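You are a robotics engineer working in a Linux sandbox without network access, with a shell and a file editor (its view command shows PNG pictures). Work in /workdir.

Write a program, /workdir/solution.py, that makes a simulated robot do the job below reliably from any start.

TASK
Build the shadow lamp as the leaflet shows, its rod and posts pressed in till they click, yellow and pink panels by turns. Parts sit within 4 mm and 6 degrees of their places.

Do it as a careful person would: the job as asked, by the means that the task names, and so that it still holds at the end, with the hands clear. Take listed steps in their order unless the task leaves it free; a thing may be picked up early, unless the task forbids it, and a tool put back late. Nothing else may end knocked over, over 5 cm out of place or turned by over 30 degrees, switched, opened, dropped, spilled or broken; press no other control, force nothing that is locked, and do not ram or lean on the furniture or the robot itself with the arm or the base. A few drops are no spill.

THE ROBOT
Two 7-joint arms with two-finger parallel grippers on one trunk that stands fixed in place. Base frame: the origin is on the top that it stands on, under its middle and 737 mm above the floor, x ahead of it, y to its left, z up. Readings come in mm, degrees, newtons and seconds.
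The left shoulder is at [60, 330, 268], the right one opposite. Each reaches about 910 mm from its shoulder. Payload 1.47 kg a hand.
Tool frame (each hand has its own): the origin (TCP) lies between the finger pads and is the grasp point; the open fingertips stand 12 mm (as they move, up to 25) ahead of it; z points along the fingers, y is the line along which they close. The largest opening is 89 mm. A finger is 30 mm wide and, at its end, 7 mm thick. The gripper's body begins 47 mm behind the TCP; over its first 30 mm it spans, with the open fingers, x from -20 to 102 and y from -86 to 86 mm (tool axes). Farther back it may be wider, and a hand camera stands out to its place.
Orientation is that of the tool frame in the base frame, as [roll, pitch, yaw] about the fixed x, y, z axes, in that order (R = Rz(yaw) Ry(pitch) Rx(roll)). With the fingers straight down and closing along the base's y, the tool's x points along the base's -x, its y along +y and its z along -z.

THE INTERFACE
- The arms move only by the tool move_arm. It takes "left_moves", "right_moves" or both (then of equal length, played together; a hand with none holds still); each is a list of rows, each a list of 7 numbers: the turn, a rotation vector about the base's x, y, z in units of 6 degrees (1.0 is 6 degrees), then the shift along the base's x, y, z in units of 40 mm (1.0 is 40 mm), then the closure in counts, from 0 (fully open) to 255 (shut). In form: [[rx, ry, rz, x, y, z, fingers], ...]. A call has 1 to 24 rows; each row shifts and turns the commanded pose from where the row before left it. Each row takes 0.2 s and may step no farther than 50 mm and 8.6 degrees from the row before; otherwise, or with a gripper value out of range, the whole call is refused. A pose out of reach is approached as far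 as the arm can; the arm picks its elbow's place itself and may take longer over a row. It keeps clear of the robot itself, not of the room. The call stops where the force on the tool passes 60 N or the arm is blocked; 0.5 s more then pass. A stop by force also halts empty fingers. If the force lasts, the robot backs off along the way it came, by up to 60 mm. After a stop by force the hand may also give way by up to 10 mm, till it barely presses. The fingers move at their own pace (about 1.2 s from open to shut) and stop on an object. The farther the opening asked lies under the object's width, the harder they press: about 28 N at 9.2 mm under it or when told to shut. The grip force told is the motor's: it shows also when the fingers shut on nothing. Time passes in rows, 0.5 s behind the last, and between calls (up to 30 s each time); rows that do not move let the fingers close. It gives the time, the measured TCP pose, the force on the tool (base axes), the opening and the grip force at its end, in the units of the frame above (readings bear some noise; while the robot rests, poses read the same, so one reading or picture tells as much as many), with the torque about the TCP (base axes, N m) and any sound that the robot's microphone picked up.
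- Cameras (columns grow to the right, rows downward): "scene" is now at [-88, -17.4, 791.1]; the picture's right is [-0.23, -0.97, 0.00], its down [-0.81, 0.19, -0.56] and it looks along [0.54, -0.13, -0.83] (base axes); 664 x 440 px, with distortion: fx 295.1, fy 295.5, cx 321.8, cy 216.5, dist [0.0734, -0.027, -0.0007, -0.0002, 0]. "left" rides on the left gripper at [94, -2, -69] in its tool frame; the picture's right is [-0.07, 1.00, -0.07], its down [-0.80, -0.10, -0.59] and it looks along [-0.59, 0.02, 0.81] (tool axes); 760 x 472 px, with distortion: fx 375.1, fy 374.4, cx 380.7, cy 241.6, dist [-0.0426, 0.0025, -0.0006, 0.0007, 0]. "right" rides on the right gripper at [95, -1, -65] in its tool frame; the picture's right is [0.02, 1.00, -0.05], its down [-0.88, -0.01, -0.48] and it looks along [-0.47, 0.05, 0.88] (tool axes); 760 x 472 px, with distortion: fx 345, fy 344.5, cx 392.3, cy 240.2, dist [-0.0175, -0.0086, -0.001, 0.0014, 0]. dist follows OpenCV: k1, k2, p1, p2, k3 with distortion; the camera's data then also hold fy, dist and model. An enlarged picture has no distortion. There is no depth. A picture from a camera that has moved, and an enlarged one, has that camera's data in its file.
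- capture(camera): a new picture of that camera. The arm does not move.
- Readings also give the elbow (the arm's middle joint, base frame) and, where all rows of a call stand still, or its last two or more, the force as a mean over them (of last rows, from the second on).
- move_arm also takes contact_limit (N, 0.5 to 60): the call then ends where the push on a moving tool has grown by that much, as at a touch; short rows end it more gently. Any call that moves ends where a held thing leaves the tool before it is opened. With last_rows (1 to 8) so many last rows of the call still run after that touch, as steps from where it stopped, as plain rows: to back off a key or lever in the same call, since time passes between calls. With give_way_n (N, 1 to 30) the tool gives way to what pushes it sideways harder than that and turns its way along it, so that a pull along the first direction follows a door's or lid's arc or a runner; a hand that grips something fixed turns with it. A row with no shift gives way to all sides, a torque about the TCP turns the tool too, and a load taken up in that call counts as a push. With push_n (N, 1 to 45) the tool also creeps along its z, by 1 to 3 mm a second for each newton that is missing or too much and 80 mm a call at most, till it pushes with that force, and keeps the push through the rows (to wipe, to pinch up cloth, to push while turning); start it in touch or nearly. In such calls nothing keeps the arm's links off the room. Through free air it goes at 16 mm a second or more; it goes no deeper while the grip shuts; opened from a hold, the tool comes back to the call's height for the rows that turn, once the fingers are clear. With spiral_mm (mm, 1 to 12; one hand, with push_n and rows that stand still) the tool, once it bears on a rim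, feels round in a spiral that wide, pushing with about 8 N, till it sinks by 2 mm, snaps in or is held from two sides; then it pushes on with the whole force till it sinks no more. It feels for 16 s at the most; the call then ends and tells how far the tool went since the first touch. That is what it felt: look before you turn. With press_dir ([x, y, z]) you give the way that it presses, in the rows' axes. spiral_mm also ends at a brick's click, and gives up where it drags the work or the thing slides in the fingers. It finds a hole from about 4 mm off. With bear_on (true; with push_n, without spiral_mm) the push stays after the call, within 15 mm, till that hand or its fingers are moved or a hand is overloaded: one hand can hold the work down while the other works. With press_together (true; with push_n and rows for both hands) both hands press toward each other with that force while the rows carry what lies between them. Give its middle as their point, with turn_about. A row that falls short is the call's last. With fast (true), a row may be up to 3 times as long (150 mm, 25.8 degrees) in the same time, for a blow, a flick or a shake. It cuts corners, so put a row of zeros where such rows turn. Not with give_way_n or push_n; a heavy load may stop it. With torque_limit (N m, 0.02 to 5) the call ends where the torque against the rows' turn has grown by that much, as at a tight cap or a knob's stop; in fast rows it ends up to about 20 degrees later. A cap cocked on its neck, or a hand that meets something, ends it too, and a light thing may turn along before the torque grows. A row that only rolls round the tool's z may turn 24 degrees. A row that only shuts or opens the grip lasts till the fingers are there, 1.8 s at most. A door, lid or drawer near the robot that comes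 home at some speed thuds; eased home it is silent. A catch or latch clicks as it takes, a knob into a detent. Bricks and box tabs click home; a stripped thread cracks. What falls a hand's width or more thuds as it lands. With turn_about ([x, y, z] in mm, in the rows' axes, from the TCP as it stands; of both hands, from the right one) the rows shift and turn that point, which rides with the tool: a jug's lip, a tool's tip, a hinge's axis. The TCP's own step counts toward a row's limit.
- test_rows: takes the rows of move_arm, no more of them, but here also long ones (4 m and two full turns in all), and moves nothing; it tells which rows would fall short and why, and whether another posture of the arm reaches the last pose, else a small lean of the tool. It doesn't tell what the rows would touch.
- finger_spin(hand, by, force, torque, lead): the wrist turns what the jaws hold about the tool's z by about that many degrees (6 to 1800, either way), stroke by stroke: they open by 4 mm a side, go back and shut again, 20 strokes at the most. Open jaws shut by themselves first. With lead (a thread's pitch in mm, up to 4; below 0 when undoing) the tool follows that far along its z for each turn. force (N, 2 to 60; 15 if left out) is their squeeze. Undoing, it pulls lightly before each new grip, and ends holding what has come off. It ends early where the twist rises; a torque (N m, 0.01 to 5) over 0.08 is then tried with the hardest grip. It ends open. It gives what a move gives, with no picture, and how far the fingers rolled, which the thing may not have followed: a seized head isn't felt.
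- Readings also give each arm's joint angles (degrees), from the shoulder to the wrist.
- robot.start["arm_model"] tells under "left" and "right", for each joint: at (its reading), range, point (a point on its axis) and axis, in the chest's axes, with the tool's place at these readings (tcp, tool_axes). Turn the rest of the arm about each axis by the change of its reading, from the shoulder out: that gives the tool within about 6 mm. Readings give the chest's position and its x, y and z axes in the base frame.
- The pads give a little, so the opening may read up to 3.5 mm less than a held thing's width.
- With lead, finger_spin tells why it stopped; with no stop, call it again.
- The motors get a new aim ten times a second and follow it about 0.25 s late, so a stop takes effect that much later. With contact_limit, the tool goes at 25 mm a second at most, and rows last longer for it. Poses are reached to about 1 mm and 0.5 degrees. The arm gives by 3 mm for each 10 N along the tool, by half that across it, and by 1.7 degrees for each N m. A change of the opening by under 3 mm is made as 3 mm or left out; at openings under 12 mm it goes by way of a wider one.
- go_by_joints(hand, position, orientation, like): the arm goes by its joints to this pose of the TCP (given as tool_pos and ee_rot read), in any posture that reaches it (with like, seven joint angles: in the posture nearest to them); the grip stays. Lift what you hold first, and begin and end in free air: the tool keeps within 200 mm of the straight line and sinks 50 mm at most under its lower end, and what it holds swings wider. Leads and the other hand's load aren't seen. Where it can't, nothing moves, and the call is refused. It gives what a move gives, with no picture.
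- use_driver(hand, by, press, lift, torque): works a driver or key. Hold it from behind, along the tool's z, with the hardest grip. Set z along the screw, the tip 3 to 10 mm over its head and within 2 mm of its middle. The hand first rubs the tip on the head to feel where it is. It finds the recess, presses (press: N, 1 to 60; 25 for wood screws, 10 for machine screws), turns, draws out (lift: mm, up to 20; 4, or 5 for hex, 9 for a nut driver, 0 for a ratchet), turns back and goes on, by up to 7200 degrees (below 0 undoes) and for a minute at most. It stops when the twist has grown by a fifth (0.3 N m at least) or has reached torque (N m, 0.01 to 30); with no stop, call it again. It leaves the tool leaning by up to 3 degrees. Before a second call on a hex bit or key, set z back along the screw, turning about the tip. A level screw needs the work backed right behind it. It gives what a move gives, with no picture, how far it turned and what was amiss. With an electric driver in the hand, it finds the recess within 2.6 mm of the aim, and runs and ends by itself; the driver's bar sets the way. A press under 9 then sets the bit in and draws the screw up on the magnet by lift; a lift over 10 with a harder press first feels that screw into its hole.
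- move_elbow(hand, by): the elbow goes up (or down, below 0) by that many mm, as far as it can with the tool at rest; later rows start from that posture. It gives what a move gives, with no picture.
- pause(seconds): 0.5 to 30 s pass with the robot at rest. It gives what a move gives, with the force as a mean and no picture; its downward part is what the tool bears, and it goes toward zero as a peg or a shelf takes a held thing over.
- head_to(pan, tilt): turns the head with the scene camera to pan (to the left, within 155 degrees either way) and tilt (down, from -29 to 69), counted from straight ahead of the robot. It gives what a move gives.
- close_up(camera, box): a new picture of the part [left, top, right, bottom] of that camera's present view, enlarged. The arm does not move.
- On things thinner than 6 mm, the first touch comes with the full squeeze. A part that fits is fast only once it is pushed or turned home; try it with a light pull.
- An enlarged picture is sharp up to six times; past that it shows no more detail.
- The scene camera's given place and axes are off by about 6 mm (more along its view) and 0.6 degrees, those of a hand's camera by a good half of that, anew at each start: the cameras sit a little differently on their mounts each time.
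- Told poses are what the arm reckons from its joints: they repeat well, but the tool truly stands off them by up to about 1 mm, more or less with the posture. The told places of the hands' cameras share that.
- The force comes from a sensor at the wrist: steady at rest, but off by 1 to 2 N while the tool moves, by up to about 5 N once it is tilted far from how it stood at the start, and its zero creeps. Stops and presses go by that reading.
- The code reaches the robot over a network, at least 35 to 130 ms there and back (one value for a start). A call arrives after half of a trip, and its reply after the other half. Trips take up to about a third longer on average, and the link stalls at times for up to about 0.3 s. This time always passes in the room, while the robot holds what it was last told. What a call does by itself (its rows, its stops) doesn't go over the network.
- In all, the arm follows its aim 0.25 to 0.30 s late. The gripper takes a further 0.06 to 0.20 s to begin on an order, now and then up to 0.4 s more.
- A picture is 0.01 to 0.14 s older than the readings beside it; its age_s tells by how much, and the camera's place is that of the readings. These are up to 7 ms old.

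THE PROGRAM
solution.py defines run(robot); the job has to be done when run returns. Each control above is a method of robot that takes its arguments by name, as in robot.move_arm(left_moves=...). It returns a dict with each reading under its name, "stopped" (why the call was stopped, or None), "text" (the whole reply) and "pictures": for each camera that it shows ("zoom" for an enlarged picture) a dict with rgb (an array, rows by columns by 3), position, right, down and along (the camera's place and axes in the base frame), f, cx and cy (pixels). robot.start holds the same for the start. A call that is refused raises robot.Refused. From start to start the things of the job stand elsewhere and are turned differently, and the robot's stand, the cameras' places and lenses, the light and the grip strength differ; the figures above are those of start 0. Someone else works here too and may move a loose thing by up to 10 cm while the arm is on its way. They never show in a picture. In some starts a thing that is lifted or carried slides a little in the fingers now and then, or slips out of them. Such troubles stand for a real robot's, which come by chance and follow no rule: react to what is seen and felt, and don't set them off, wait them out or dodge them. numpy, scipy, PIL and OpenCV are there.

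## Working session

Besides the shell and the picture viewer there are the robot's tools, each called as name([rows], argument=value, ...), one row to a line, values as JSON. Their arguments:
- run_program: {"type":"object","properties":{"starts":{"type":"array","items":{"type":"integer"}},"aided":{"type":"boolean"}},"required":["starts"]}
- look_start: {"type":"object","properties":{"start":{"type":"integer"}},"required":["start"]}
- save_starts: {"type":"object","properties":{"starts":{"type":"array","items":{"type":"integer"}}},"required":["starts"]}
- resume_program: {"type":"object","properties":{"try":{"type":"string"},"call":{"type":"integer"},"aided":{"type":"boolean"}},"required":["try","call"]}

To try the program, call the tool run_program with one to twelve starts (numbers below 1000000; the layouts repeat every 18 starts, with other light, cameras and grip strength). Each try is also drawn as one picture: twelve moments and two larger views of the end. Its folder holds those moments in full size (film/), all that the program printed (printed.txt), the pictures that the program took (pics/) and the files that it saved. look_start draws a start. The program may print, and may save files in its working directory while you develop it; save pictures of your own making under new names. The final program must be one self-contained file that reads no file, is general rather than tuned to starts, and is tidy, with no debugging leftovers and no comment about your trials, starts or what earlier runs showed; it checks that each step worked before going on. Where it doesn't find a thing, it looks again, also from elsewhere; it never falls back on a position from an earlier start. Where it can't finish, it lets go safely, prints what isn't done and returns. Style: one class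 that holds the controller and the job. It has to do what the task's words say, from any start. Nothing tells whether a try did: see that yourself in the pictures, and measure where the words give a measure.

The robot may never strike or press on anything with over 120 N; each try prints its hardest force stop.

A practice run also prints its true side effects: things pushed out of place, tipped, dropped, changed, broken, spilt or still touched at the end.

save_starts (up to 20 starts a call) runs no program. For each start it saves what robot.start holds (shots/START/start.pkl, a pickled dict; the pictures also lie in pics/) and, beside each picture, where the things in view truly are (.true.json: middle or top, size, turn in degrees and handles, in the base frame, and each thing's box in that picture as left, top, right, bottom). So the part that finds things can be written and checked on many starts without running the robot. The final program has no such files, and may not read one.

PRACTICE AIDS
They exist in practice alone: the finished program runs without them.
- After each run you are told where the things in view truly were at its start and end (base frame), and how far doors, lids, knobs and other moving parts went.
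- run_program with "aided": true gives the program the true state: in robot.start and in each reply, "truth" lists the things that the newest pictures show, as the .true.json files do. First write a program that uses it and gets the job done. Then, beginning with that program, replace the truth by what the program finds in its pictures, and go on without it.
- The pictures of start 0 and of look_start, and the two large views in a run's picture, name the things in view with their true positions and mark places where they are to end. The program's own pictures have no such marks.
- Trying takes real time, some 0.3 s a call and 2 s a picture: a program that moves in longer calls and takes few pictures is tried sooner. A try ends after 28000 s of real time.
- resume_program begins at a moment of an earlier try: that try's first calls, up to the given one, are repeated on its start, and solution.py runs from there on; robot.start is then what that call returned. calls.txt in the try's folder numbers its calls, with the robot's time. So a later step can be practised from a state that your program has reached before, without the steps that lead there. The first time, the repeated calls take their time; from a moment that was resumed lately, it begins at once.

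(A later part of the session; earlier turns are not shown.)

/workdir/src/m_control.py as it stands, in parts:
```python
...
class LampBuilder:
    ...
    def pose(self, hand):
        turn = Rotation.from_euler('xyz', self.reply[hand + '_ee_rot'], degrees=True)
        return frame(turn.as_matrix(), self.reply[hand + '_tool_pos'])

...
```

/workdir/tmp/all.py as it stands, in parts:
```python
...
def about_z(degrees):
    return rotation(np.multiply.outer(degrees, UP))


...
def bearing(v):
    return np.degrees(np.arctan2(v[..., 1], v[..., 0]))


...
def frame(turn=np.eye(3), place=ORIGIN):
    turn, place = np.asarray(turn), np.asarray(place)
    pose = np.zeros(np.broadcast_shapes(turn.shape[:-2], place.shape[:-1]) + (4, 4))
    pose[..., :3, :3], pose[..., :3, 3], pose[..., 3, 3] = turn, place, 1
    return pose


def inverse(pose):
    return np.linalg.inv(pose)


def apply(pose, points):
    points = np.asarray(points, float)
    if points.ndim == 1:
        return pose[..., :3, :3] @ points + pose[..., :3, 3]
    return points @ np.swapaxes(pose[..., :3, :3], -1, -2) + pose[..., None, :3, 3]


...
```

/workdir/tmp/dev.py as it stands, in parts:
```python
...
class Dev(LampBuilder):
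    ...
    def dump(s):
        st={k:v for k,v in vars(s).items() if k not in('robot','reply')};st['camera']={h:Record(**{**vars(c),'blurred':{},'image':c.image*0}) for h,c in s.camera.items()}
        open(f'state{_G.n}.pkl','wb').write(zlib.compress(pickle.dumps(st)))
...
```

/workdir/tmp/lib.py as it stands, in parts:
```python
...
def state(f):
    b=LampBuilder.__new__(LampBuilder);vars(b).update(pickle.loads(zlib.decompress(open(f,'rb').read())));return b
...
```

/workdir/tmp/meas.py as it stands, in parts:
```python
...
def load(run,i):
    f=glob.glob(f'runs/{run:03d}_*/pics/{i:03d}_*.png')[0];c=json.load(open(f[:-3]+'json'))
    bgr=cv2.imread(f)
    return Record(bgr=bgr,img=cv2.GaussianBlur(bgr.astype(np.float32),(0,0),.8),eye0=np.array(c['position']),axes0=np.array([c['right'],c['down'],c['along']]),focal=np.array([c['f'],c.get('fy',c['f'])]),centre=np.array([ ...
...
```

run_program(starts=[36,37,38,39,40,41,42,43,44,45,47,48], aided=true)

```text
start 36: the program ran to its end; ended at 964 s after 697 calls; force stops 0; side effects: none; picture: runs/029_start36/film.png
truly, at the start (base frame, mm): white light ring middle [448.0, -225.0, 14.0], turned 96.0 degrees; shadow drum middle [547.0, -206.0, 46.0], turned 70.0 degrees; yellow lamp panel middle [672.0, -26.0, 71.0], turned -172.0 degrees; pink lamp panel middle [673.0, 36.0, 71.0], turned 180.0 degrees; yellow lamp panel middle [786.0, -111.0, 71.0], turned -165.0 degrees; pink lamp panel middle [763.0, 39.0, 71.0], turned -175.0 degrees; yellow lamp panel middle [688.0, -115.0, 71.0], turned 1.0 degrees; pink lamp panel middle [776.0, -32.0, 71.0], turned 7.0 degrees; lamp roof middle [238.0, -66.0, 31.0], turned 112.0 degrees; brass pivot rod middle [373.0, -126.0, 63.0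], turned 97.0 degrees; bamboo post middle [193.0, -246.0, 81.0], turned 77.0 degrees; bamboo post middle [270.0, -229.0, 81.0], turned 36.0 degrees; bamboo post middle [317.0, -240.0, 81.0], turned 126.0 degrees; bamboo post middle [183.0, -186.0, 81.0], turned 152.0 degrees; bamboo post middle [284.0, -177.0, 81.0], turned 93.0 degrees; bamboo post middle [314.0, -179.0, 81.0], turned -37.0 degrees
truly, at the end (base frame, mm): white light ring middle [495.0, -55.0, 37.0], turned 110.0 degrees; shadow drum middle [495.0, -56.0, 106.0], turned 89.0 degrees; yellow lamp panel middle [554.0, -80.0, 82.0], turned -112.0 degrees; pink lamp panel middle [504.0, -119.0, 82.0], turned -172.0 degrees; yellow lamp panel middle [444.0, -95.0, 82.0], turned 128.0 degrees; pink lamp panel middle [545.0, -17.0, 82.0], turned 128.0 degrees; yellow lamp panel middle [487.0, 6.0, 82.0], turned 8.0 degrees; pink lamp panel middle [434.0, -31.0, 82.0], turned 68.0 degrees; lamp roof middle [495.0, -56.0, 185.0], turned 128.0 degrees; brass pivot rod middle [495.0, -56.0, 74.0], turned -74.0 degrees; bamboo post middle [422.0, -65.0, 93.0], turned 78.0 degrees; bamboo post middle [523.0, 13.0, 93.0], turned 52.0 degrees; bamboo post middle [450.0, 3.0, 93.0], turned 142.0 degrees; bamboo post middle [467.0, -124.0, 93.0], turned -177.0 degrees; bamboo post middle [540.0, -114.0, 93.0], turned 79.0 degrees; bamboo post middle [568.0, -46.0, 93.0], turned -37.0 degrees
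The lamp is built.
built 16 fails 1 real 1320

start 37: the program ran to its end; ended at 806 s after 685 calls; force stops 0; side effects: none; picture: runs/029_start37/film.png
truly, at the start (base frame, mm): white light ring middle [470.0, -126.0, 17.0], turned -130.0 degrees; shadow drum middle [572.0, -11.0, 49.0], turned 70.0 degrees; yellow lamp panel middle [524.0, 185.0, 74.0], turned -126.0 degrees; pink lamp panel middle [453.0, 239.0, 74.0], turned -129.0 degrees; yellow lamp panel middle [514.0, 317.0, 74.0], turned -120.0 degrees; pink lamp panel middle [673.0, 207.0, 74.0], turned -126.0 degrees; yellow lamp panel middle [601.0, 226.0, 74.0], turned -133.0 degrees; pink lamp panel middle [621.0, 95.0, 74.0], turned -133.0 degrees; lamp roof middle [193.0, -205.0, 34.0], turned 138.0 degrees; brass pivot rod middle [357.0, -113.0, 66.0], turned -7.0 degrees; bamboo post middle [323.0, -310.0, 85.0], turned 87.0 degrees; bamboo post middle [352.0, -250.0, 85.0], turned 24.0 degrees; bamboo post middle [393.0, -212.0, 85.0], turned -120.0 degrees; bamboo post middle [292.0, -237.0, 85.0], turned -20.0 degrees; bamboo post middle [329.0, -216.0, 85.0], turned 176.0 degrees; bamboo post middle [347.0, -153.0, 85.0], turned 92.0 degrees
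truly, at the end (base frame, mm): white light ring middle [411.0, 29.0, 40.0], turned -130.0 degrees; shadow drum middle [411.0, 28.0, 109.0], turned 55.0 degrees; yellow lamp panel middle [362.0, 70.0, 86.0], turned -129.0 degrees; pink lamp panel middle [421.0, 90.0, 86.0], turned 171.0 degrees; yellow lamp panel middle [471.0, 53.0, 86.0], turned 111.0 degrees; pink lamp panel middle [351.0, 6.0, 86.0], turned 111.0 degrees; yellow lamp panel middle [401.0, -35.0, 86.0], turned 171.0 degrees; pink lamp panel middle [462.0, -11.0, 86.0], turned -129.0 degrees; lamp roof middle [412.0, 28.0, 188.0], turned 171.0 degrees; brass pivot rod middle [411.0, 29.0, 78.0], turned 14.0 degrees; bamboo post middle [338.0, 40.0, 96.0], turned 138.0 degrees; bamboo post middle [485.0, 17.0, 96.0], turned 56.0 degrees; bamboo post middle [458.0, 86.0, 96.0], turned -85.0 degrees; bamboo post middle [365.0, -29.0, 96.0], turned -5.0 degrees; bamboo post middle [385.0, 98.0, 96.0], turned -166.0 degrees; bamboo post middle [438.0, -40.0, 96.0], turned 109.0 degrees
The lamp is built.
built 16 fails 0 real 1313

start 38: the program ran to its end; ended at 860 s after 710 calls; force stops 0; side effects: none; picture: runs/029_start38/film.png
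truly, at the start (base frame, mm): white light ring middle [486.0, -297.0, 14.0], turned 109.0 degrees; shadow drum middle [608.0, -259.0, 46.0], turned 18.0 degrees; yellow lamp panel middle [699.0, -28.0, 71.0], turned -178.0 degrees; pink lamp panel middle [702.0, -124.0, 71.0], turned -178.0 degrees; yellow lamp panel middle [706.0, -219.0, 71.0], turned -178.0 degrees; pink lamp panel middle [783.0, -36.0, 71.0], turned -174.0 degrees; yellow lamp panel middle [790.0, -99.0, 71.0], turned -161.0 degrees; pink lamp panel middle [787.0, -236.0, 71.0], turned -170.0 degrees; lamp roof middle [244.0, -107.0, 31.0], turned -108.0 degrees; brass pivot rod middle [368.0, -175.0, 63.0], turned -121.0 degrees; bamboo post middle [223.0, -292.0, 82.0], turned -21.0 degrees; bamboo post middle [250.0, -291.0, 82.0], turned 77.0 degrees; bamboo post middle [330.0, -254.0, 82.0], turned -139.0 degrees; bamboo post middle [216.0, -206.0, 82.0], turned -122.0 degrees; bamboo post middle [247.0, -219.0, 82.0], turned -178.0 degrees; bamboo post middle [354.0, -203.0, 82.0], turned -13.0 degrees
truly, at the end (base frame, mm): white light ring middle [509.0, -122.0, 37.0], turned 126.0 degrees; shadow drum middle [510.0, -122.0, 106.0], turned 49.0 degrees; yellow lamp panel middle [564.0, -87.0, 83.0], turned 122.0 degrees; pink lamp panel middle [506.0, -57.0, 83.0], turned -178.0 degrees; yellow lamp panel middle [513.0, -186.0, 83.0], turned -178.0 degrees; pink lamp panel middle [456.0, -156.0, 83.0], turned 122.0 degrees; yellow lamp panel middle [453.0, -91.0, 83.0], turned -118.0 degrees; pink lamp panel middle [569.0, -153.0, 83.0], turned -118.0 degrees; lamp roof middle [509.0, -122.0, 186.0], turned -117.0 degrees; brass pivot rod middle [510.0, -122.0, 75.0], turned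 -106.0 degrees; bamboo post middle [475.0, -188.0, 94.0], turned 9.0 degrees; bamboo post middle [550.0, -185.0, 94.0], turned 92.0 degrees; bamboo post middle [470.0, -59.0, 94.0], turned -124.0 degrees; bamboo post middle [435.0, -125.0, 94.0], turned -107.0 degrees; bamboo post middle [544.0, -56.0, 94.0], turned -177.0 degrees; bamboo post middle [584.0, -119.0, 94.0], turned -28.0 degrees
The lamp is built.
built 16 fails 0 real 1365

start 39: the program ran to its end; ended at 811 s after 703 calls; force stops 0; side effects: none; picture: runs/029_start39/film.png
truly, at the start (base frame, mm): white light ring middle [397.0, -316.0, 20.0], turned 150.0 degrees; shadow drum middle [534.0, -320.0, 52.0], turned -63.0 degrees; yellow lamp panel middle [705.0, -75.0, 77.0], turned 178.0 degrees; pink lamp panel middle [700.0, -147.0, 77.0], turned -180.0 degrees; yellow lamp panel middle [699.0, -251.0, 77.0], turned -9.0 degrees; pink lamp panel middle [796.0, -98.0, 77.0], turned 166.0 degrees; yellow lamp panel middle [802.0, -153.0, 77.0], turned 177.0 degrees; pink lamp panel middle [798.0, -240.0, 77.0], turned 163.0 degrees; lamp roof middle [263.0, -130.0, 37.0], turned -7.0 degrees; brass pivot rod middle [407.0, -205.0, 69.0], turned 38.0 degrees; bamboo post middle [182.0, -284.0, 87.0], turned 103.0 degrees; bamboo post middle [243.0, -279.0, 87.0], turned 98.0 degrees; bamboo post middle [329.0, -268.0, 87.0], turned -43.0 degrees; bamboo post middle [227.0, -233.0, 87.0], turned -173.0 degrees; bamboo post middle [286.0, -228.0, 87.0], turned 15.0 degrees; bamboo post middle [309.0, -250.0, 87.0], turned 18.0 degrees
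truly, at the end (base frame, mm): white light ring middle [510.0, -153.0, 43.0], turned 141.0 degrees; shadow drum middle [510.0, -153.0, 111.0], turned -48.0 degrees; yellow lamp panel middle [565.0, -189.0, 88.0], turned -123.0 degrees; pink lamp panel middle [507.0, -217.0, 88.0], turned 177.0 degrees; yellow lamp panel middle [513.0, -87.0, 88.0], turned -3.0 degrees; pink lamp panel middle [566.0, -124.0, 88.0], turned 117.0 degrees; yellow lamp panel middle [453.0, -182.0, 88.0], turned 117.0 degrees; pink lamp panel middle [456.0, -118.0, 88.0], turned -122.0 degrees; lamp roof middle [510.0, -152.0, 191.0], turned -63.0 degrees; brass pivot rod middle [510.0, -153.0, 80.0], turned 55.0 degrees; bamboo post middle [544.0, -219.0, 99.0], turned 103.0 degrees; bamboo post middle [470.0, -215.0, 99.0], turned 113.0 degrees; bamboo post middle [584.0, -156.0, 99.0], turned -15.0 degrees; bamboo post middle [436.0, -149.0, 99.0], turned -159.0 degrees; bamboo post middle [476.0, -87.0, 99.0], turned 14.0 degrees; bamboo post middle [550.0, -91.0, 99.0], turned 64.0 degrees
The lamp is built.
built 16 fails 0 real 1287

start 40: the program ran to its end; ended at 827 s after 677 calls; force stops 0; side effects: none; picture: runs/029_start40/film.png
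truly, at the start (base frame, mm): white light ring middle [664.0, 375.0, 14.0], turned 127.0 degrees; shadow drum middle [640.0, 172.0, 45.0], turned -16.0 degrees; yellow lamp panel middle [377.0, 378.0, 70.0], turned -89.0 degrees; pink lamp panel middle [482.0, 386.0, 70.0], turned -101.0 degrees; yellow lamp panel middle [518.0, 467.0, 70.0], turned 96.0 degrees; pink lamp panel middle [602.0, 366.0, 70.0], turned 78.0 degrees; yellow lamp panel middle [388.0, 482.0, 70.0], turned -92.0 degrees; pink lamp panel middle [612.0, 439.0, 70.0], turned -88.0 degrees; lamp roof middle [422.0, -62.0, 31.0], turned -28.0 degrees; brass pivot rod middle [498.0, 43.0, 62.0], turned 11.0 degrees; bamboo post middle [607.0, -100.0, 80.0], turned 91.0 degrees; bamboo post middle [575.0, -57.0, 80.0], turned 24.0 degrees; bamboo post middle [581.0, -10.0, 80.0], turned 58.0 degrees; bamboo post middle [519.0, -129.0, 80.0], turned -86.0 degrees; bamboo post middle [543.0, -40.0, 80.0], turned 130.0 degrees; bamboo post middle [539.0, -13.0, 80.0], turned -159.0 degrees
truly, at the end (base frame, mm): white light ring middle [472.0, 185.0, 37.0], turned 161.0 degrees; shadow drum middle [473.0, 185.0, 104.0], turned -15.0 degrees; yellow lamp panel middle [508.0, 237.0, 81.0], turned -34.0 degrees; pink lamp panel middle [445.0, 242.0, 81.0], turned -154.0 degrees; yellow lamp panel middle [410.0, 190.0, 81.0], turned 86.0 degrees; pink lamp panel middle [535.0, 181.0, 81.0], turned 86.0 degrees; yellow lamp panel middle [499.0, 129.0, 81.0], turned -154.0 degrees; pink lamp panel middle [437.0, 134.0, 81.0], turned 146.0 degrees; lamp roof middle [473.0, 185.0, 182.0], turned -34.0 degrees; brass pivot rod middle [472.0, 185.0, 73.0], turned 23.0 degrees; bamboo post middle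 [478.0, 258.0, 92.0], turned 121.0 degrees; bamboo post middle [467.0, 113.0, 92.0], turned 38.0 degrees; bamboo post middle [538.0, 217.0, 92.0], turned 44.0 degrees; bamboo post middle [532.0, 144.0, 92.0], turned -72.0 degrees; bamboo post middle [407.0, 154.0, 92.0], turned 144.0 degrees; bamboo post middle [412.0, 226.0, 92.0], turned -85.0 degrees
The lamp is built.
built 16 fails 0 real 1225

start 41: the program ran to its end; ended at 928 s after 743 calls; force stops 0; side effects: none; picture: runs/029_start41/film.png
truly, at the start (base frame, mm): white light ring middle [568.0, 3.0, 18.0], turned 18.0 degrees; shadow drum middle [601.0, 228.0, 50.0], turned 81.0 degrees; yellow lamp panel middle [428.0, 350.0, 76.0], turned -95.0 degrees; pink lamp panel middle [583.0, 331.0, 76.0], turned 74.0 degrees; yellow lamp panel middle [514.0, 338.0, 76.0], turned 73.0 degrees; pink lamp panel middle [496.0, 450.0, 76.0], turned 81.0 degrees; yellow lamp panel middle [410.0, 477.0, 76.0], turned 67.0 degrees; pink lamp panel middle [635.0, 432.0, 76.0], turned -88.0 degrees; lamp roof middle [411.0, -144.0, 36.0], turned 51.0 degrees; brass pivot rod middle [509.0, 43.0, 68.0], turned 20.0 degrees; bamboo post middle [599.0, -144.0, 86.0], turned -26.0 degrees; bamboo post middle [603.0, -79.0, 86.0], turned -94.0 degrees; bamboo post middle [597.0, -58.0, 86.0], turned -135.0 degrees; bamboo post middle [519.0, -132.0, 86.0], turned 114.0 degrees; bamboo post middle [540.0, -105.0, 86.0], turned 108.0 degrees; bamboo post middle [542.0, -30.0, 86.0], turned 92.0 degrees
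truly, at the end (base frame, mm): white light ring middle [473.0, 161.0, 41.0], turned -74.0 degrees; shadow drum middle [474.0, 161.0, 111.0], turned 81.0 degrees; yellow lamp panel middle [409.0, 168.0, 87.0], turned -96.0 degrees; pink lamp panel middle [436.0, 108.0, 87.0], turned -35.0 degrees; yellow lamp panel middle [511.0, 214.0, 87.0], turned -36.0 degrees; pink lamp panel middle [447.0, 220.0, 87.0], turned 24.0 degrees; yellow lamp panel middle [500.0, 102.0, 87.0], turned 24.0 degrees; pink lamp panel middle [537.0, 155.0, 87.0], turned -96.0 degrees; lamp roof middle [474.0, 161.0, 191.0], turned 84.0 degrees; brass pivot rod middle [473.0, 161.0, 79.0], turned 20.0 degrees; bamboo post middle [466.0, 87.0, 98.0], turned -11.0 degrees; bamboo post middle [481.0, 235.0, 98.0], turned -64.0 degrees; bamboo post middle [541.0, 192.0, 98.0], turned 151.0 degrees; bamboo post middle [413.0, 205.0, 98.0], turned 144.0 degrees; bamboo post middle [405.0, 130.0, 98.0], turned 153.0 degrees; bamboo post middle [534.0, 117.0, 98.0], turned 107.0 degrees
The lamp is built.
built 16 fails 0 real 1462

start 42: the program ran to its end; ended at 830 s after 698 calls; force stops 0; side effects: none; picture: runs/029_start42/film.png
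truly, at the start (base frame, mm): white light ring middle [742.0, 87.0, 16.0], turned 27.0 degrees; shadow drum middle [580.0, 14.0, 52.0], turned 8.0 degrees; yellow lamp panel middle [578.0, 195.0, 78.0], turned 41.0 degrees; pink lamp panel middle [530.0, 257.0, 78.0], turned 45.0 degrees; yellow lamp panel middle [653.0, 108.0, 78.0], turned -127.0 degrees; pink lamp panel middle [601.0, 321.0, 78.0], turned -149.0 degrees; yellow lamp panel middle [664.0, 253.0, 78.0], turned -141.0 degrees; pink lamp panel middle [723.0, 179.0, 78.0], turned -136.0 degrees; lamp roof middle [214.0, -60.0, 38.0], turned 95.0 degrees; brass pivot rod middle [371.0, -79.0, 70.0], turned 177.0 degrees; bamboo post middle [276.0, -239.0, 88.0], turned -154.0 degrees; bamboo post middle [330.0, -177.0, 88.0], turned 152.0 degrees; bamboo post middle [396.0, -135.0, 88.0], turned -132.0 degrees; bamboo post middle [254.0, -178.0, 88.0], turned -136.0 degrees; bamboo post middle [290.0, -141.0, 88.0], turned -126.0 degrees; bamboo post middle [329.0, -113.0, 88.0], turned 30.0 degrees
truly, at the end (base frame, mm): white light ring middle [428.0, 76.0, 43.0], turned 55.0 degrees; shadow drum middle [428.0, 76.0, 113.0], turned 24.0 degrees; yellow lamp panel middle [470.0, 27.0, 89.0], turned 41.0 degrees; pink lamp panel middle [385.0, 124.0, 89.0], turned 41.0 degrees; yellow lamp panel middle [364.0, 63.0, 89.0], turned -79.0 degrees; pink lamp panel middle [406.0, 13.0, 89.0], turned 161.0 degrees; yellow lamp panel middle [449.0, 137.0, 89.0], turned 161.0 degrees; pink lamp panel middle [490.0, 88.0, 89.0], turned -79.0 degrees; lamp roof middle [427.0, 75.0, 192.0], turned 161.0 degrees; brass pivot rod middle [427.0, 76.0, 81.0], turned -151.0 degrees; bamboo post middle [371.0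, 27.0, 100.0], turned -137.0 degrees; bamboo post middle [442.0, 3.0, 100.0], turned 169.0 degrees; bamboo post middle [484.0, 125.0, 100.0], turned -117.0 degrees; bamboo post middle [413.0, 149.0, 100.0], turned -76.0 degrees; bamboo post middle [498.0, 52.0, 100.0], turned -110.0 degrees; bamboo post middle [357.0, 100.0, 100.0], turned 45.0 degrees
The lamp is built.
built 16 fails 0 real 1342

start 43: the program ran to its end; ended at 920 s after 707 calls; force stops 0; side effects: none; picture: runs/029_start43/film.png
truly, at the start (base frame, mm): white light ring middle [465.0, -112.0, 22.0], turned -106.0 degrees; shadow drum middle [552.0, -13.0, 55.0], turned -123.0 degrees; yellow lamp panel middle [474.0, 275.0, 81.0], turned -147.0 degrees; pink lamp panel middle [574.0, 185.0, 81.0], turned -144.0 degrees; yellow lamp panel middle [628.0, 150.0, 81.0], turned -134.0 degrees; pink lamp panel middle [557.0, 337.0, 81.0], turned -142.0 degrees; yellow lamp panel middle [695.0, 205.0, 81.0], turned -139.0 degrees; pink lamp panel middle [651.0, 250.0, 81.0], turned -130.0 degrees; lamp roof middle [158.0, -110.0, 39.0], turned 96.0 degrees; brass pivot rod middle [349.0, -61.0, 72.0], turned -42.0 degrees; bamboo post middle [253.0, -261.0, 92.0], turned 135.0 degrees; bamboo post middle [326.0, -184.0, 92.0], turned 52.0 degrees; bamboo post middle [371.0, -167.0, 92.0], turned -172.0 degrees; bamboo post middle [225.0, -231.0, 92.0], turned 80.0 degrees; bamboo post middle [292.0, -151.0, 92.0], turned -114.0 degrees; bamboo post middle [352.0, -109.0, 92.0], turned -38.0 degrees
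truly, at the end (base frame, mm): white light ring middle [410.0, 73.0, 45.0], turned -152.0 degrees; shadow drum middle [410.0, 73.0, 117.0], turned -107.0 degrees; yellow lamp panel middle [391.0, 9.0, 93.0], turned 163.0 degrees; pink lamp panel middle [343.0, 59.0, 93.0], turned 103.0 degrees; yellow lamp panel middle [475.0, 88.0, 93.0], turned -77.0 degrees; pink lamp panel middle [429.0, 137.0, 93.0], turned 163.0 degrees; yellow lamp panel middle [365.0, 122.0, 93.0], turned -137.0 degrees; pink lamp panel middle [455.0, 24.0, 93.0], turned -137.0 degrees; lamp roof middle [410.0, 72.0, 199.0], turned 163.0 degrees; bamboo post middle [353.0, 21.0, 104.0], turned 151.0 degrees; bamboo post middle [427.0, -2.0, 104.0], turned 68.0 degrees; bamboo post middle [466.0, 125.0, 104.0], turned -146.0 degrees; bamboo post middle [393.0, 148.0, 104.0], turned 140.0 degrees; bamboo post middle [483.0, 50.0, 104.0], turned -99.0 degrees; bamboo post middle [336.0, 96.0, 104.0], turned -22.0 degrees; leaflet middle [223.0, 247.0, 132.0], turned 42.0 degrees
The lamp is built.
built 16 fails 0 real 1435

start 44: the program ran to its end; ended at 829 s after 682 calls; force stops 0; side effects: none; picture: runs/029_start44/film.png
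truly, at the start (base frame, mm): white light ring middle [510.0, -91.0, 23.0], turned 103.0 degrees; shadow drum middle [576.0, 54.0, 56.0], turned 99.0 degrees; yellow lamp panel middle [461.0, 295.0, 82.0], turned -145.0 degrees; pink lamp panel middle [555.0, 211.0, 82.0], turned -132.0 degrees; yellow lamp panel middle [545.0, 326.0, 82.0], turned 50.0 degrees; pink lamp panel middle [643.0, 133.0, 82.0], turned 33.0 degrees; yellow lamp panel middle [671.0, 218.0, 82.0], turned -144.0 degrees; pink lamp panel middle [644.0, 265.0, 82.0], turned -131.0 degrees; lamp roof middle [237.0, -117.0, 41.0], turned -18.0 degrees; brass pivot rod middle [342.0, -75.0, 74.0], turned -19.0 degrees; bamboo post middle [334.0, -267.0, 93.0], turned -69.0 degrees; bamboo post middle [335.0, -207.0, 93.0], turned -27.0 degrees; bamboo post middle [397.0, -143.0, 93.0], turned 143.0 degrees; bamboo post middle [277.0, -211.0, 93.0], turned 82.0 degrees; bamboo post middle [299.0, -187.0, 93.0], turned -1.0 degrees; bamboo post middle [343.0, -115.0, 93.0], turned -19.0 degrees
truly, at the end (base frame, mm): shadow drum middle [414.0, 71.0, 119.0], turned 84.0 degrees; yellow lamp panel middle [429.0, 136.0, 94.0], turned 168.0 degrees; pink lamp panel middle [363.0, 117.0, 94.0], turned -132.0 degrees; yellow lamp panel middle [464.0, 26.0, 94.0], turned 48.0 degrees; pink lamp panel middle [400.0, 6.0, 94.0], turned -12.0 degrees; yellow lamp panel middle [351.0, 50.0, 94.0], turned 108.0 degrees; pink lamp panel middle [479.0, 92.0, 94.0], turned 108.0 degrees; lamp roof middle [415.0, 71.0, 201.0], turned 48.0 degrees; brass pivot rod middle [414.0, 71.0, 86.0], turned -5.0 degrees; bamboo post middle [339.0, 88.0, 105.0], turned -24.0 degrees; bamboo post middle [362.0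, 14.0, 105.0], turned -27.0 degrees; bamboo post middle [467.0, 128.0, 105.0], turned 170.0 degrees; bamboo post middle [438.0, -3.0, 105.0], turned 98.0 degrees; bamboo post middle [391.0, 145.0, 105.0], turned 30.0 degrees; bamboo post middle [490.0, 55.0, 105.0], turned 11.0 degrees; leaflet middle [201.0, 222.0, 132.0], turned 49.0 degrees
The lamp is built.
built 16 fails 0 real 1330

start 45: the program ran to its end; ended at 746 s after 608 calls; force stops 0; side effects: none; picture: runs/029_start45/film.png
truly, at the start (base frame, mm): white light ring middle [440.0, -177.0, 21.0], turned 112.0 degrees; shadow drum middle [547.0, 1.0, 55.0], turned 11.0 degrees; yellow lamp panel middle [475.0, 234.0, 81.0], turned -127.0 degrees; pink lamp panel middle [545.0, 147.0, 81.0], turned -113.0 degrees; yellow lamp panel middle [676.0, 185.0, 81.0], turned 49.0 degrees; pink lamp panel middle [522.0, 340.0, 81.0], turned -141.0 degrees; yellow lamp panel middle [610.0, 137.0, 81.0], turned -135.0 degrees; pink lamp panel middle [598.0, 269.0, 81.0], turned 45.0 degrees; lamp roof middle [196.0, -146.0, 39.0], turned -120.0 degrees; brass pivot rod middle [335.0, -127.0, 72.0], turned -15.0 degrees; bamboo post middle [305.0, -311.0, 92.0], turned -41.0 degrees; bamboo post middle [368.0, -259.0, 92.0], turned -134.0 degrees; bamboo post middle [385.0, -230.0, 92.0], turned 80.0 degrees; bamboo post middle [273.0, -250.0, 92.0], turned 65.0 degrees; bamboo post middle [325.0, -210.0, 92.0], turned -145.0 degrees; bamboo post middle [320.0, -172.0, 92.0], turned 63.0 degrees
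truly, at the end (base frame, mm): shadow drum middle [396.0, 31.0, 117.0], turned 9.0 degrees; yellow lamp panel middle [445.0, -12.0, 93.0], turned -131.0 degrees; pink lamp panel middle [347.0, 74.0, 93.0], turned -131.0 degrees; yellow lamp panel middle [410.0, 94.0, 93.0], turned -11.0 degrees; pink lamp panel middle [384.0, -33.0, 93.0], turned 169.0 degrees; yellow lamp panel middle [333.0, 9.0, 93.0], turned 109.0 degrees; pink lamp panel middle [462.0, 53.0, 93.0], turned -71.0 degrees; lamp roof middle [397.0, 31.0, 201.0], turned -71.0 degrees; bamboo post middle [473.0, 16.0, 104.0], turned -12.0 degrees; bamboo post middle [371.0, 104.0, 104.0], turned -90.0 degrees; bamboo post middle [320.0, 46.0, 104.0], turned 109.0 degrees; bamboo post middle [421.0, -43.0, 104.0], turned 94.0 degrees; bamboo post middle [345.0, -28.0, 104.0], turned -130.0 degrees; bamboo post middle [447.0, 89.0, 104.0], turned 92.0 degrees; leaflet middle [213.0, 236.0, 131.0], turned 52.0 degrees
The lamp is built.
built 16 fails 0 real 1155

start 47: the program ran to its end; ended at 799 s after 625 calls; force stops 0; side effects: none; picture: runs/029_start47/film.png
truly, at the start (base frame, mm): white light ring middle [674.0, 345.0, 16.0], turned -81.0 degrees; shadow drum middle [648.0, 115.0, 48.0], turned 148.0 degrees; yellow lamp panel middle [450.0, 457.0, 74.0], turned 95.0 degrees; pink lamp panel middle [497.0, 359.0, 74.0], turned -106.0 degrees; yellow lamp panel middle [604.0, 455.0, 74.0], turned -110.0 degrees; pink lamp panel middle [399.0, 376.0, 74.0], turned 98.0 degrees; yellow lamp panel middle [544.0, 447.0, 74.0], turned -91.0 degrees; pink lamp panel middle [596.0, 346.0, 74.0], turned -83.0 degrees; lamp roof middle [397.0, -152.0, 33.0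], turned 106.0 degrees; brass pivot rod middle [514.0, 21.0, 66.0], turned 160.0 degrees; bamboo post middle [602.0, -179.0, 84.0], turned -112.0 degrees; bamboo post middle [605.0, -117.0, 84.0], turned 137.0 degrees; bamboo post middle [593.0, -33.0, 84.0], turned 7.0 degrees; bamboo post middle [523.0, -149.0, 84.0], turned 18.0 degrees; bamboo post middle [557.0, -67.0, 84.0], turned -125.0 degrees; bamboo post middle [539.0, -42.0, 84.0], turned 31.0 degrees
truly, at the end (base frame, mm): white light ring middle [487.0, 165.0, 39.0], turned -101.0 degrees; shadow drum middle [488.0, 164.0, 109.0], turned 147.0 degrees; yellow lamp panel middle [423.0, 174.0, 85.0], turned 83.0 degrees; pink lamp panel middle [463.0, 225.0, 85.0], turned -157.0 degrees; yellow lamp panel middle [512.0, 107.0, 85.0], turned -157.0 degrees; pink lamp panel middle [447.0, 111.0, 85.0], turned 143.0 degrees; yellow lamp panel middle [528.0, 216.0, 85.0], turned 143.0 degrees; pink lamp panel middle [552.0, 156.0, 85.0], turned -97.0 degrees; lamp roof middle [488.0, 164.0, 189.0], turned 143.0 degrees; brass pivot rod middle [488.0, 165.0, 77.0], turned 173.0 degrees; bamboo post middle [419.0, 136.0, 96.0], turned -68.0 degrees; bamboo post middle [478.0, 90.0, 96.0], turned 150.0 degrees; bamboo post middle [557.0, 194.0, 96.0], turned 21.0 degrees; bamboo post middle [547.0, 120.0, 96.0], turned 33.0 degrees; bamboo post middle [497.0, 239.0, 96.0], turned -97.0 degrees; bamboo post middle [428.0, 210.0, 96.0], turned 90.0 degrees
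The lamp is built.
built 16 fails 0 real 1195

start 48: the program ran to its end; ended at 917 s after 718 calls; force stops 0; side effects: none; picture: runs/029_start48/film.png
truly, at the start (base frame, mm): white light ring middle [532.0, -64.0, 9.0], turned 4.0 degrees; shadow drum middle [558.0, 56.0, 45.0], turned 163.0 degrees; yellow lamp panel middle [656.0, 271.0, 70.0], turned -122.0 degrees; pink lamp panel middle [531.0, 234.0, 70.0], turned -129.0 degrees; yellow lamp panel middle [603.0, 176.0, 70.0], turned -129.0 degrees; pink lamp panel middle [600.0, 303.0, 70.0], turned -130.0 degrees; yellow lamp panel middle [537.0, 357.0, 70.0], turned -139.0 degrees; pink lamp panel middle [459.0, 293.0, 70.0], turned -129.0 degrees; lamp roof middle [221.0, -69.0, 31.0], turned -62.0 degrees; brass pivot rod middle [372.0, -50.0, 62.0], turned 105.0 degrees; bamboo post middle [338.0, -238.0, 80.0], turned -29.0 degrees; bamboo post middle [365.0, -156.0, 80.0], turned 114.0 degrees; bamboo post middle [407.0, -130.0, 80.0], turned 77.0 degrees; bamboo post middle [299.0, -199.0, 80.0], turned 108.0 degrees; bamboo post middle [338.0, -124.0, 80.0], turned -33.0 degrees; bamboo post middle [364.0, -95.0, 80.0], turned 107.0 degrees
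truly, at the end (base frame, mm): shadow drum middle [408.0, 97.0, 104.0], turned 150.0 degrees; yellow lamp panel middle [458.0, 56.0, 81.0], turned -129.0 degrees; pink lamp panel middle [466.0, 120.0, 81.0], turned 111.0 degrees; yellow lamp panel middle [349.0, 75.0, 81.0], turned 111.0 degrees; pink lamp panel middle [400.0, 35.0, 81.0], turned 171.0 degrees; yellow lamp panel middle [418.0, 158.0, 81.0], turned 171.0 degrees; pink lamp panel middle [360.0, 134.0, 81.0], turned -129.0 degrees; lamp roof middle [408.0, 97.0, 181.0], turned -8.0 degrees; brass pivot rod middle [408.0, 97.0, 73.0], turned 121.0 degrees; bamboo post middle [363.0, 40.0, 91.0], turned -13.0 degrees; bamboo post middle [453.0, 153.0, 91.0], turned 145.0 degrees; bamboo post middle [381.0, 164.0, 91.0], turned 107.0 degrees; bamboo post middle [479.0, 86.0, 91.0], turned 154.0 degrees; bamboo post middle [434.0, 30.0, 91.0], turned -1.0 degrees; bamboo post middle [336.0, 107.0, 91.0], turned 124.0 degrees; leaflet middle [203.0, 233.0, 126.0], turned 52.0 degrees
The lamp is built.
built 16 fails 1 real 1346
```

```bash
cd /workdir && python tmp/stat.py 029 | head -24; grep -h -B5 -A3 "FAIL" runs/029_start36/log.txt runs/029_start48/log.txt | grep -v " at \[" | cut -c1-190 | head -30; grep -H "SETDOWN\|press_on_tip\|SIDE" runs/029_*/log.txt | cut -c1-170 | head -20; grep -h " press " runs/029_*/log.txt | sed 's/.*F \[//; s/\].*//' | awk '{print $3}' | sort -n | tail -5
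```

```text
start36 retries | slid 1 drops 1
start37 retries | slid 1 drops 0
start38 retries | slid 0 drops 0
start39 retries | slid 0 drops 0
start40 retries | slid 0 drops 0
start41 retries | slid 1 drops 0
start42 retries | slid 2 drops 0
start43 retries | slid 0 drops 0
start44 retries | slid 3 drops 0
start45 retries | slid 1 drops 0
start47 retries [427]panel | slid 0 drops 0
start48 retries | slid 0 drops 0
start48[121]   fit sight_part ring sup 0.14 n 86 strain 1.1 d [ 0.4  0.4 -0.   0.   2.2  0.7] est-true [29.8 90.1  6.1] tilt 18.5/0
[81]   fit sight_part rod sup 0.68 n 69 strain 1.0 d [ 0.6  0.3  0.  -1.2  1.6 -0. ] est-true [-0.7  1.4 -0.4] tilt 0.6/0
[89]   seat spin 3 gap 40.0 reach 116
[91]   ev stopped in row 9 (left hand): the held thing left the tool; the commanded pose is now the measured one | None
[91]     travel [-0.2  0.8 48.1] F [-0.1  0.1  0. ] w 0.0 STOP
[91] FAIL the arm was stopped on its way
[91] RECOVER
--
[116]   ev None | snap
[116]     press [406.2  97.3 154.3] F [ 0.   0.2 16.6] w 0.0 
[118] PLAN ring  [529.2 -62.1  -1.3] left tilt 3 spin -18 gap 16.5 reach 107 cost 8 t=176 real=271
[121]   fit sight_part ring sup 0.14 n 86 strain 1.1 d [ 0.4  0.4 -0.   0.   2.2  0.7] est-true [29.8 90.1  6.1] tilt 18.5/0
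[121] FAIL it is not where it was
[121] RECOVER
runs/029_start36/log.txt:[150] PLAN rod SIDE [ 411.1 -175.     5.1] right tilt 0 spin -111 gap 18.9 reach 89 cost 5 t=277 real=360
23.8
24.1
24.4
25.8
26.6
```

View /workdir/runs/029_start41/film.png

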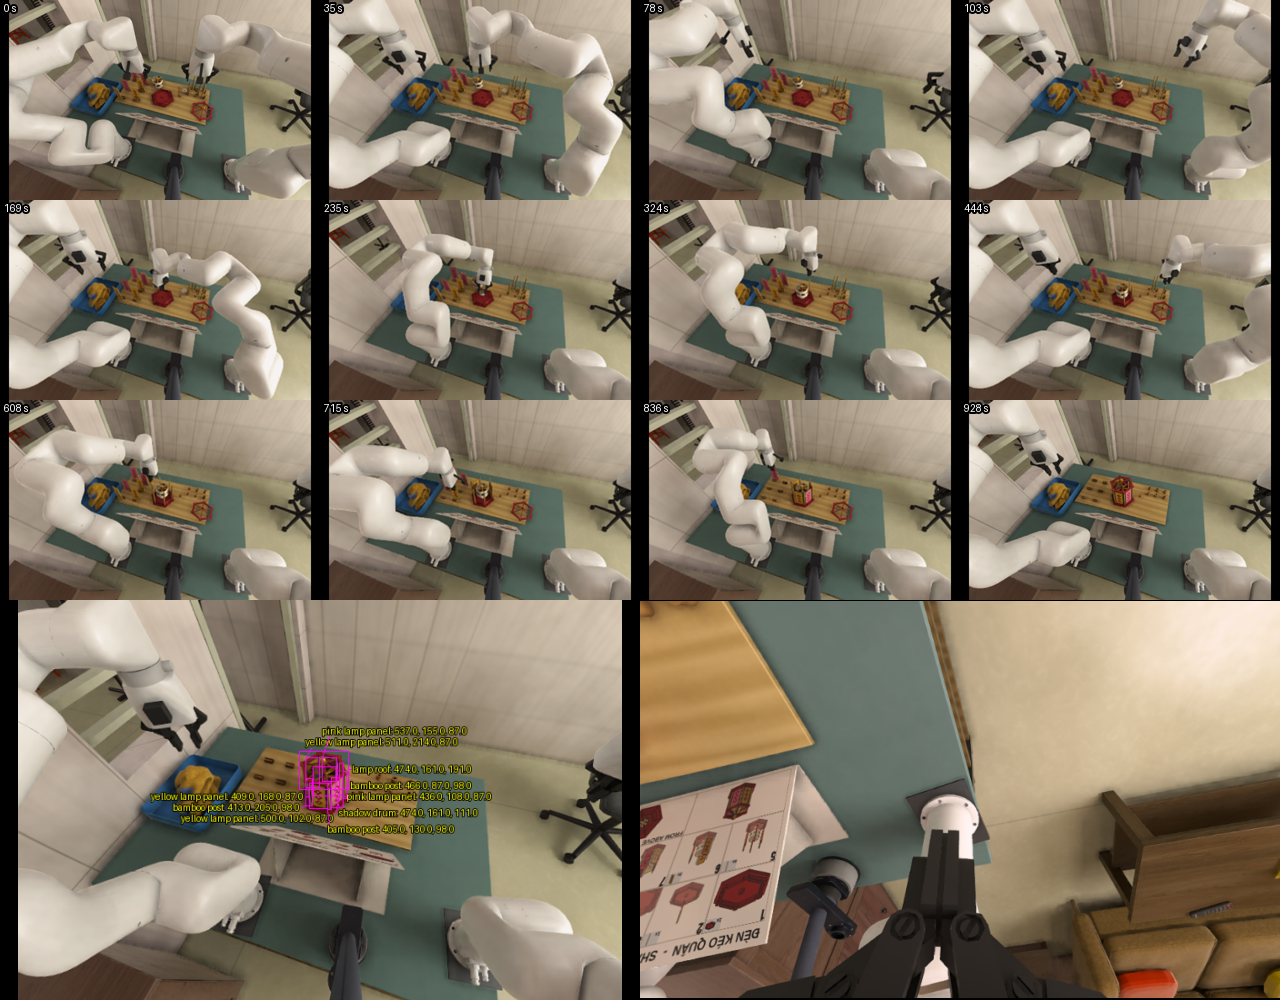

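save_starts(starts=[10,28,46,64,82,100,118,136,154])

```text
shots/10: start.pkl, pics/000_scene.true.json, pics/000_right.true.json, pics/000_left.true.json
shots/28: start.pkl, pics/000_scene.true.json, pics/000_right.true.json, pics/000_left.true.json
start 46: the simulator could not run this start; take another
shots/64: start.pkl, pics/000_scene.true.json, pics/000_right.true.json, pics/000_left.true.json
shots/82: start.pkl, pics/000_scene.true.json, pics/000_right.true.json, pics/000_left.true.json
shots/100: start.pkl, pics/000_scene.true.json, pics/000_right.true.json, pics/000_left.true.json
start 118: the simulator could not run this start; take another
shots/136: start.pkl, pics/000_scene.true.json, pics/000_right.true.json, pics/000_left.true.json
start 154: the simulator could not run this start; take another
```

```bash
cd /workdir && cat > tmp/t31.py <<'E'
import cv2,json,numpy as np,glob
ims=[]
for s in (10,28,46,64,82,100,118,136,154):
    im=cv2.imread(f'shots/{s}/pics/000_scene.png')[70:330,90:440];im=cv2.resize(im,None,fx=1.3,fy=1.3,interpolation=cv2.INTER_CUBIC);cv2.putText(im,str(s),(5,20),0,.7,(0,255,255),2);ims.append(im)
    T={}
    for f in glob.glob(f'shots/{s}/pics/*.true.json'):
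        for t in json.load(open(f))['things']: T[t['name'],tuple(t['centre'])]=t
    print(s,sum('panel' in k[0] for k in T),[(k[0][:6],k[1],t.get('tilt'),t.get('size') if 'leaf' in k[0] else '') for k,t in T.items() if t.get('tilt',0)>4 or 'leaf' in k[0]])
cv2.imwrite('tmp/a.png',np.vstack([np.hstack(ims[i:i+3]) for i in (0,3,6)]))
E
python tmp/t31.py; grep -h "rod" runs/029_start36/log.txt | cut -c1-170 | head -14
```

```text
10 6 [('yellow', (642.0, 145.0, 34.0), 90, ''), ('pink l', (596.0, 297.0, 79.0), 10, ''), ('yellow', (723.0, 222.0, 8.0), 99, '')]
28 4 [('yellow', (817.0, 242.0, -3.0), 90, ''), ('pink l', (817.0, 232.0, 1.0), 90, ''), ('pink l', (835.0, 134.0, 5.0), 94, ''), ('leafle', (551.0, 278.0, 106.0), 106, [420.0, 193.0, 265.0])]
[78] found roo68@238,-65 dru74@547,-206 rin74@449,-224 yel68@672,-25 pin70@674,36 yel67@688,-115 pin65@764,39 yel63@787,-111 pin62@776,-31 pos57@318,-240 pos57@184,-186 p
[78] PLAN rod  [ 373.2 -125.7    3.6] left tilt 0 spin 2 gap 14.0 reach 116 cost 1 t=123 real=192
[81]   fit sight_part rod sup 0.68 n 69 strain 1.0 d [ 0.6  0.3  0.  -1.2  1.6 -0. ] est-true [-0.7  1.4 -0.4] tilt 0.6/0
[150] INSPECT rod 0.53 [0.67, 0.67, 0.67, 0.46, 0.5, 0.61, 0.62, 0.61, 0.48, 0.45] True [ 402.5 -116.6    5.1] est-true [ 0.5  0.4 -1.9] tilt 90.0/90
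[150] found roo69@238,-65 dru74@547,-206 rin74@448,-224 yel67@688,-115 yel65@787,-112 yel65@672,-25 pin65@674,35 pin62@765,39 pin61@776,-32 pos57@183,-185 pos57@194,-246 
[150] PLAN rod SIDE [ 411.1 -175.     5.1] right tilt 0 spin -111 gap 18.9 reach 89 cost 5 t=277 real=360
[153]   fit sight_part rod sup 0.63 n 68 strain 1.0 d [0.3 0.  0.1 0.1 0.5 0.2] est-true [ 0.5  0.9 -1.4] tilt 89.7/90
[163] PLAN rod  [329.8  91.1 309.6] left tilt -11 spin -4 gap 40.0 reach 90 cost 4 t=304 real=392
[169]   fit sight_part rod sup 0.68 n 121 strain 1.9 d [ 0.4  0.1 -0.1 -0.7 -4.2 -2.1] est-true [-0.6  0.1 -0.6] tilt 50.1/50
[186]   fit hand rod sup 0.66 n 158 strain 2.1 d [ 0.1 -0.3  0.  -0.  -0.4 -0.9] est-true [0.3 1.2 0.5] tilt 0.2/0
[198]   sits rod True [ 0.   0.2  0.   0.2 -1.3 -0.1][ WARN:0@0.032] global loadsave.cpp:275 findDecoder imread_('shots/46/pics/000_scene.png'): can't open/read file: check file path/integrity
Traceback (most recent call last):
  File "/workdir/tmp/t31.py", line 4, in <module>
    im=cv2.imread(f'shots/{s}/pics/000_scene.png')[70:330,90:440];im=cv2.resize(im,None,fx=1.3,fy=1.3,interpolation=cv2.INTER_CUBIC);cv2.putText(im,str(s),(5,20),0,.7,(0,255,255),2);ims.append(im)
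       ~~~~~~~~~~~~~~~~~~~~~~~~~~~~~~~~~~~~~~~~~~~^^^^^^^^^^^^^^^
TypeError: 'NoneType' object is not subscriptable
```

View /workdir/tmp/a.png

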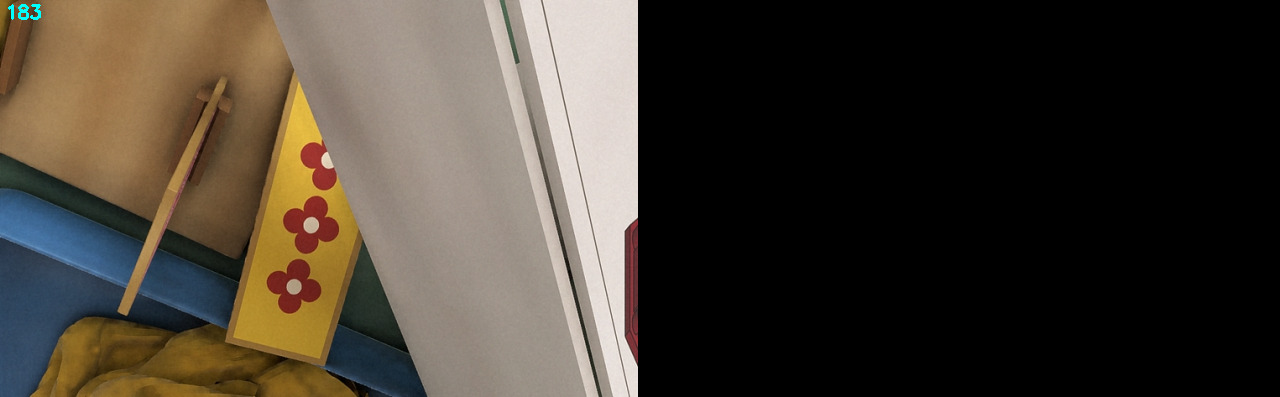

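```bash
cd /workdir && cat > tmp/t32.py <<'E'
exec(open('tmp/lib.py').read())
np.set_printoptions(precision=0)
L={}
for f in sorted(glob.glob('runs/02[0-59]_start*')):
    st=int(f.split('start')[1]);S=sorted(glob.glob(f+'/state*.pkl'),key=lambda s:int(s.split('state')[1][:-4]))
    if not S or st%18==10: continue
    b=state(S[0])
    if len(b.loose)==16: L[st%18]=S[0]
pickle.dump(L,open('tmp/layouts.pkl','wb'))
for k in sorted(L):
    b=state(L[k]);B=b.board
    side=np.sign(apply(inverse(B),b.leaflet[:,:3])[:,1].mean())
    if side<0: B=B@frame(about_z(180))
    P={}
    for p in b.loose+[b.base]: P.setdefault(p.kind,[]).append(apply(inverse(B),p.pose[:3,3])[:2])
    print(k,B[:3,3],round(bearing(B[:3,0])),f'{b.size:.3f}',*[f'{n}{np.mean(P[n],0)}' for n in('base','ring','drum','rod','roof','post','panel')])
E
python tmp/t32.py | sed 's/\.//g; s/  */ /g'
```

```text
0 [492 -79 4] 6 0983 base[ 4 24] ring[ -58 -140] drum[ 42 -132] rod[-123 -34] roof[-250 40] post[-243 -105] panel[239 20]
1 [424 19 6] 50 0989 base[-0 16] ring[ -81 -128] drum[ 72 -133] rod[-144 -33] roof[-320 33] post[-245 -95] panel[238 16]
2 [ 508 -150 3] 2 0995 base[ 4 28] ring[ -26 -147] drum[ 97 -113] rod[-140 -21] roof[-262 51] post[-241 -87] panel[238 17]
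3 [ 507 -184 9] -2 0988 base[ 4 32] ring[-105 -137] drum[ 33 -136] rod[-98 -25] roof[-246 44] post[-241 -83] panel[243 32]
4 [491 198 3] 86 0968 base[-12 20] ring[ 190 -159] drum[ -14 -150] rod[-153 -17] roof[-265 51] post[-250 -87] panel[222 11]
5 [493 160 7] 84 0997 base[-0 20] ring[-148 -91] drum[ 80 -102] rod[-114 -28] roof[-310 50] post[-241 -100] panel[238 6]
6 [438 57 10] 40 0993 base[ 4 20] ring[ 251 -170] drum[ 80 -125] rod[-140 -61] roof[-248 55] post[-240 -89] panel[246 3]
7 [420 47 10] 42 1026 base[ 8 24] ring[ -74 -150] drum[ 58 -135] rod[-125 -34] roof[-300 58] post[-242 -95] panel[256 19]
8 [424 46 12] 48 1032 base[12 24] ring[ -44 -155] drum[ 108 -108] rod[-145 -20] roof[-247 30] post[-236 -88] panel[254 10]
9 [399 8 10] 50 1035 base[16 16] ring[-116 -151] drum[ 90 -118] rod[-145 -38] roof[-249 57] post[-234 -105] panel[272 4]
11 [504 160 6] 84 0999 base[ 4 20] ring[ 200 -150] drum[ -31 -149] rod[-137 -25] roof[-323 74] post[-250 -93] panel[245 15]
12 [431 87 4] 50 0962 base[-8 24] ring[ -51 -172] drum[ 58 -118] rod[-143 -43] roof[-255 60] post[-238 -97] panel[228 16]
13 [ 507 -164 7] 0 0972 base[-0 24] ring[ 261 -146] drum[ 76 -105] rod[-116 -36] roof[-245 60] post[-230 -88] panel[238 22]
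14 [394 5 7] 50 1042 base[12 16] ring[-102 -146] drum[ 111 -120] rod[-140 -31] roof[-284 39] post[-242 -111] panel[263 26]
15 [402 5 8] 42 0992 base[-0 32] ring[ -28 -137] drum[ 102 -113] rod[-113 -31] roof[-297 58] post[-247 -88] panel[235 37]
```

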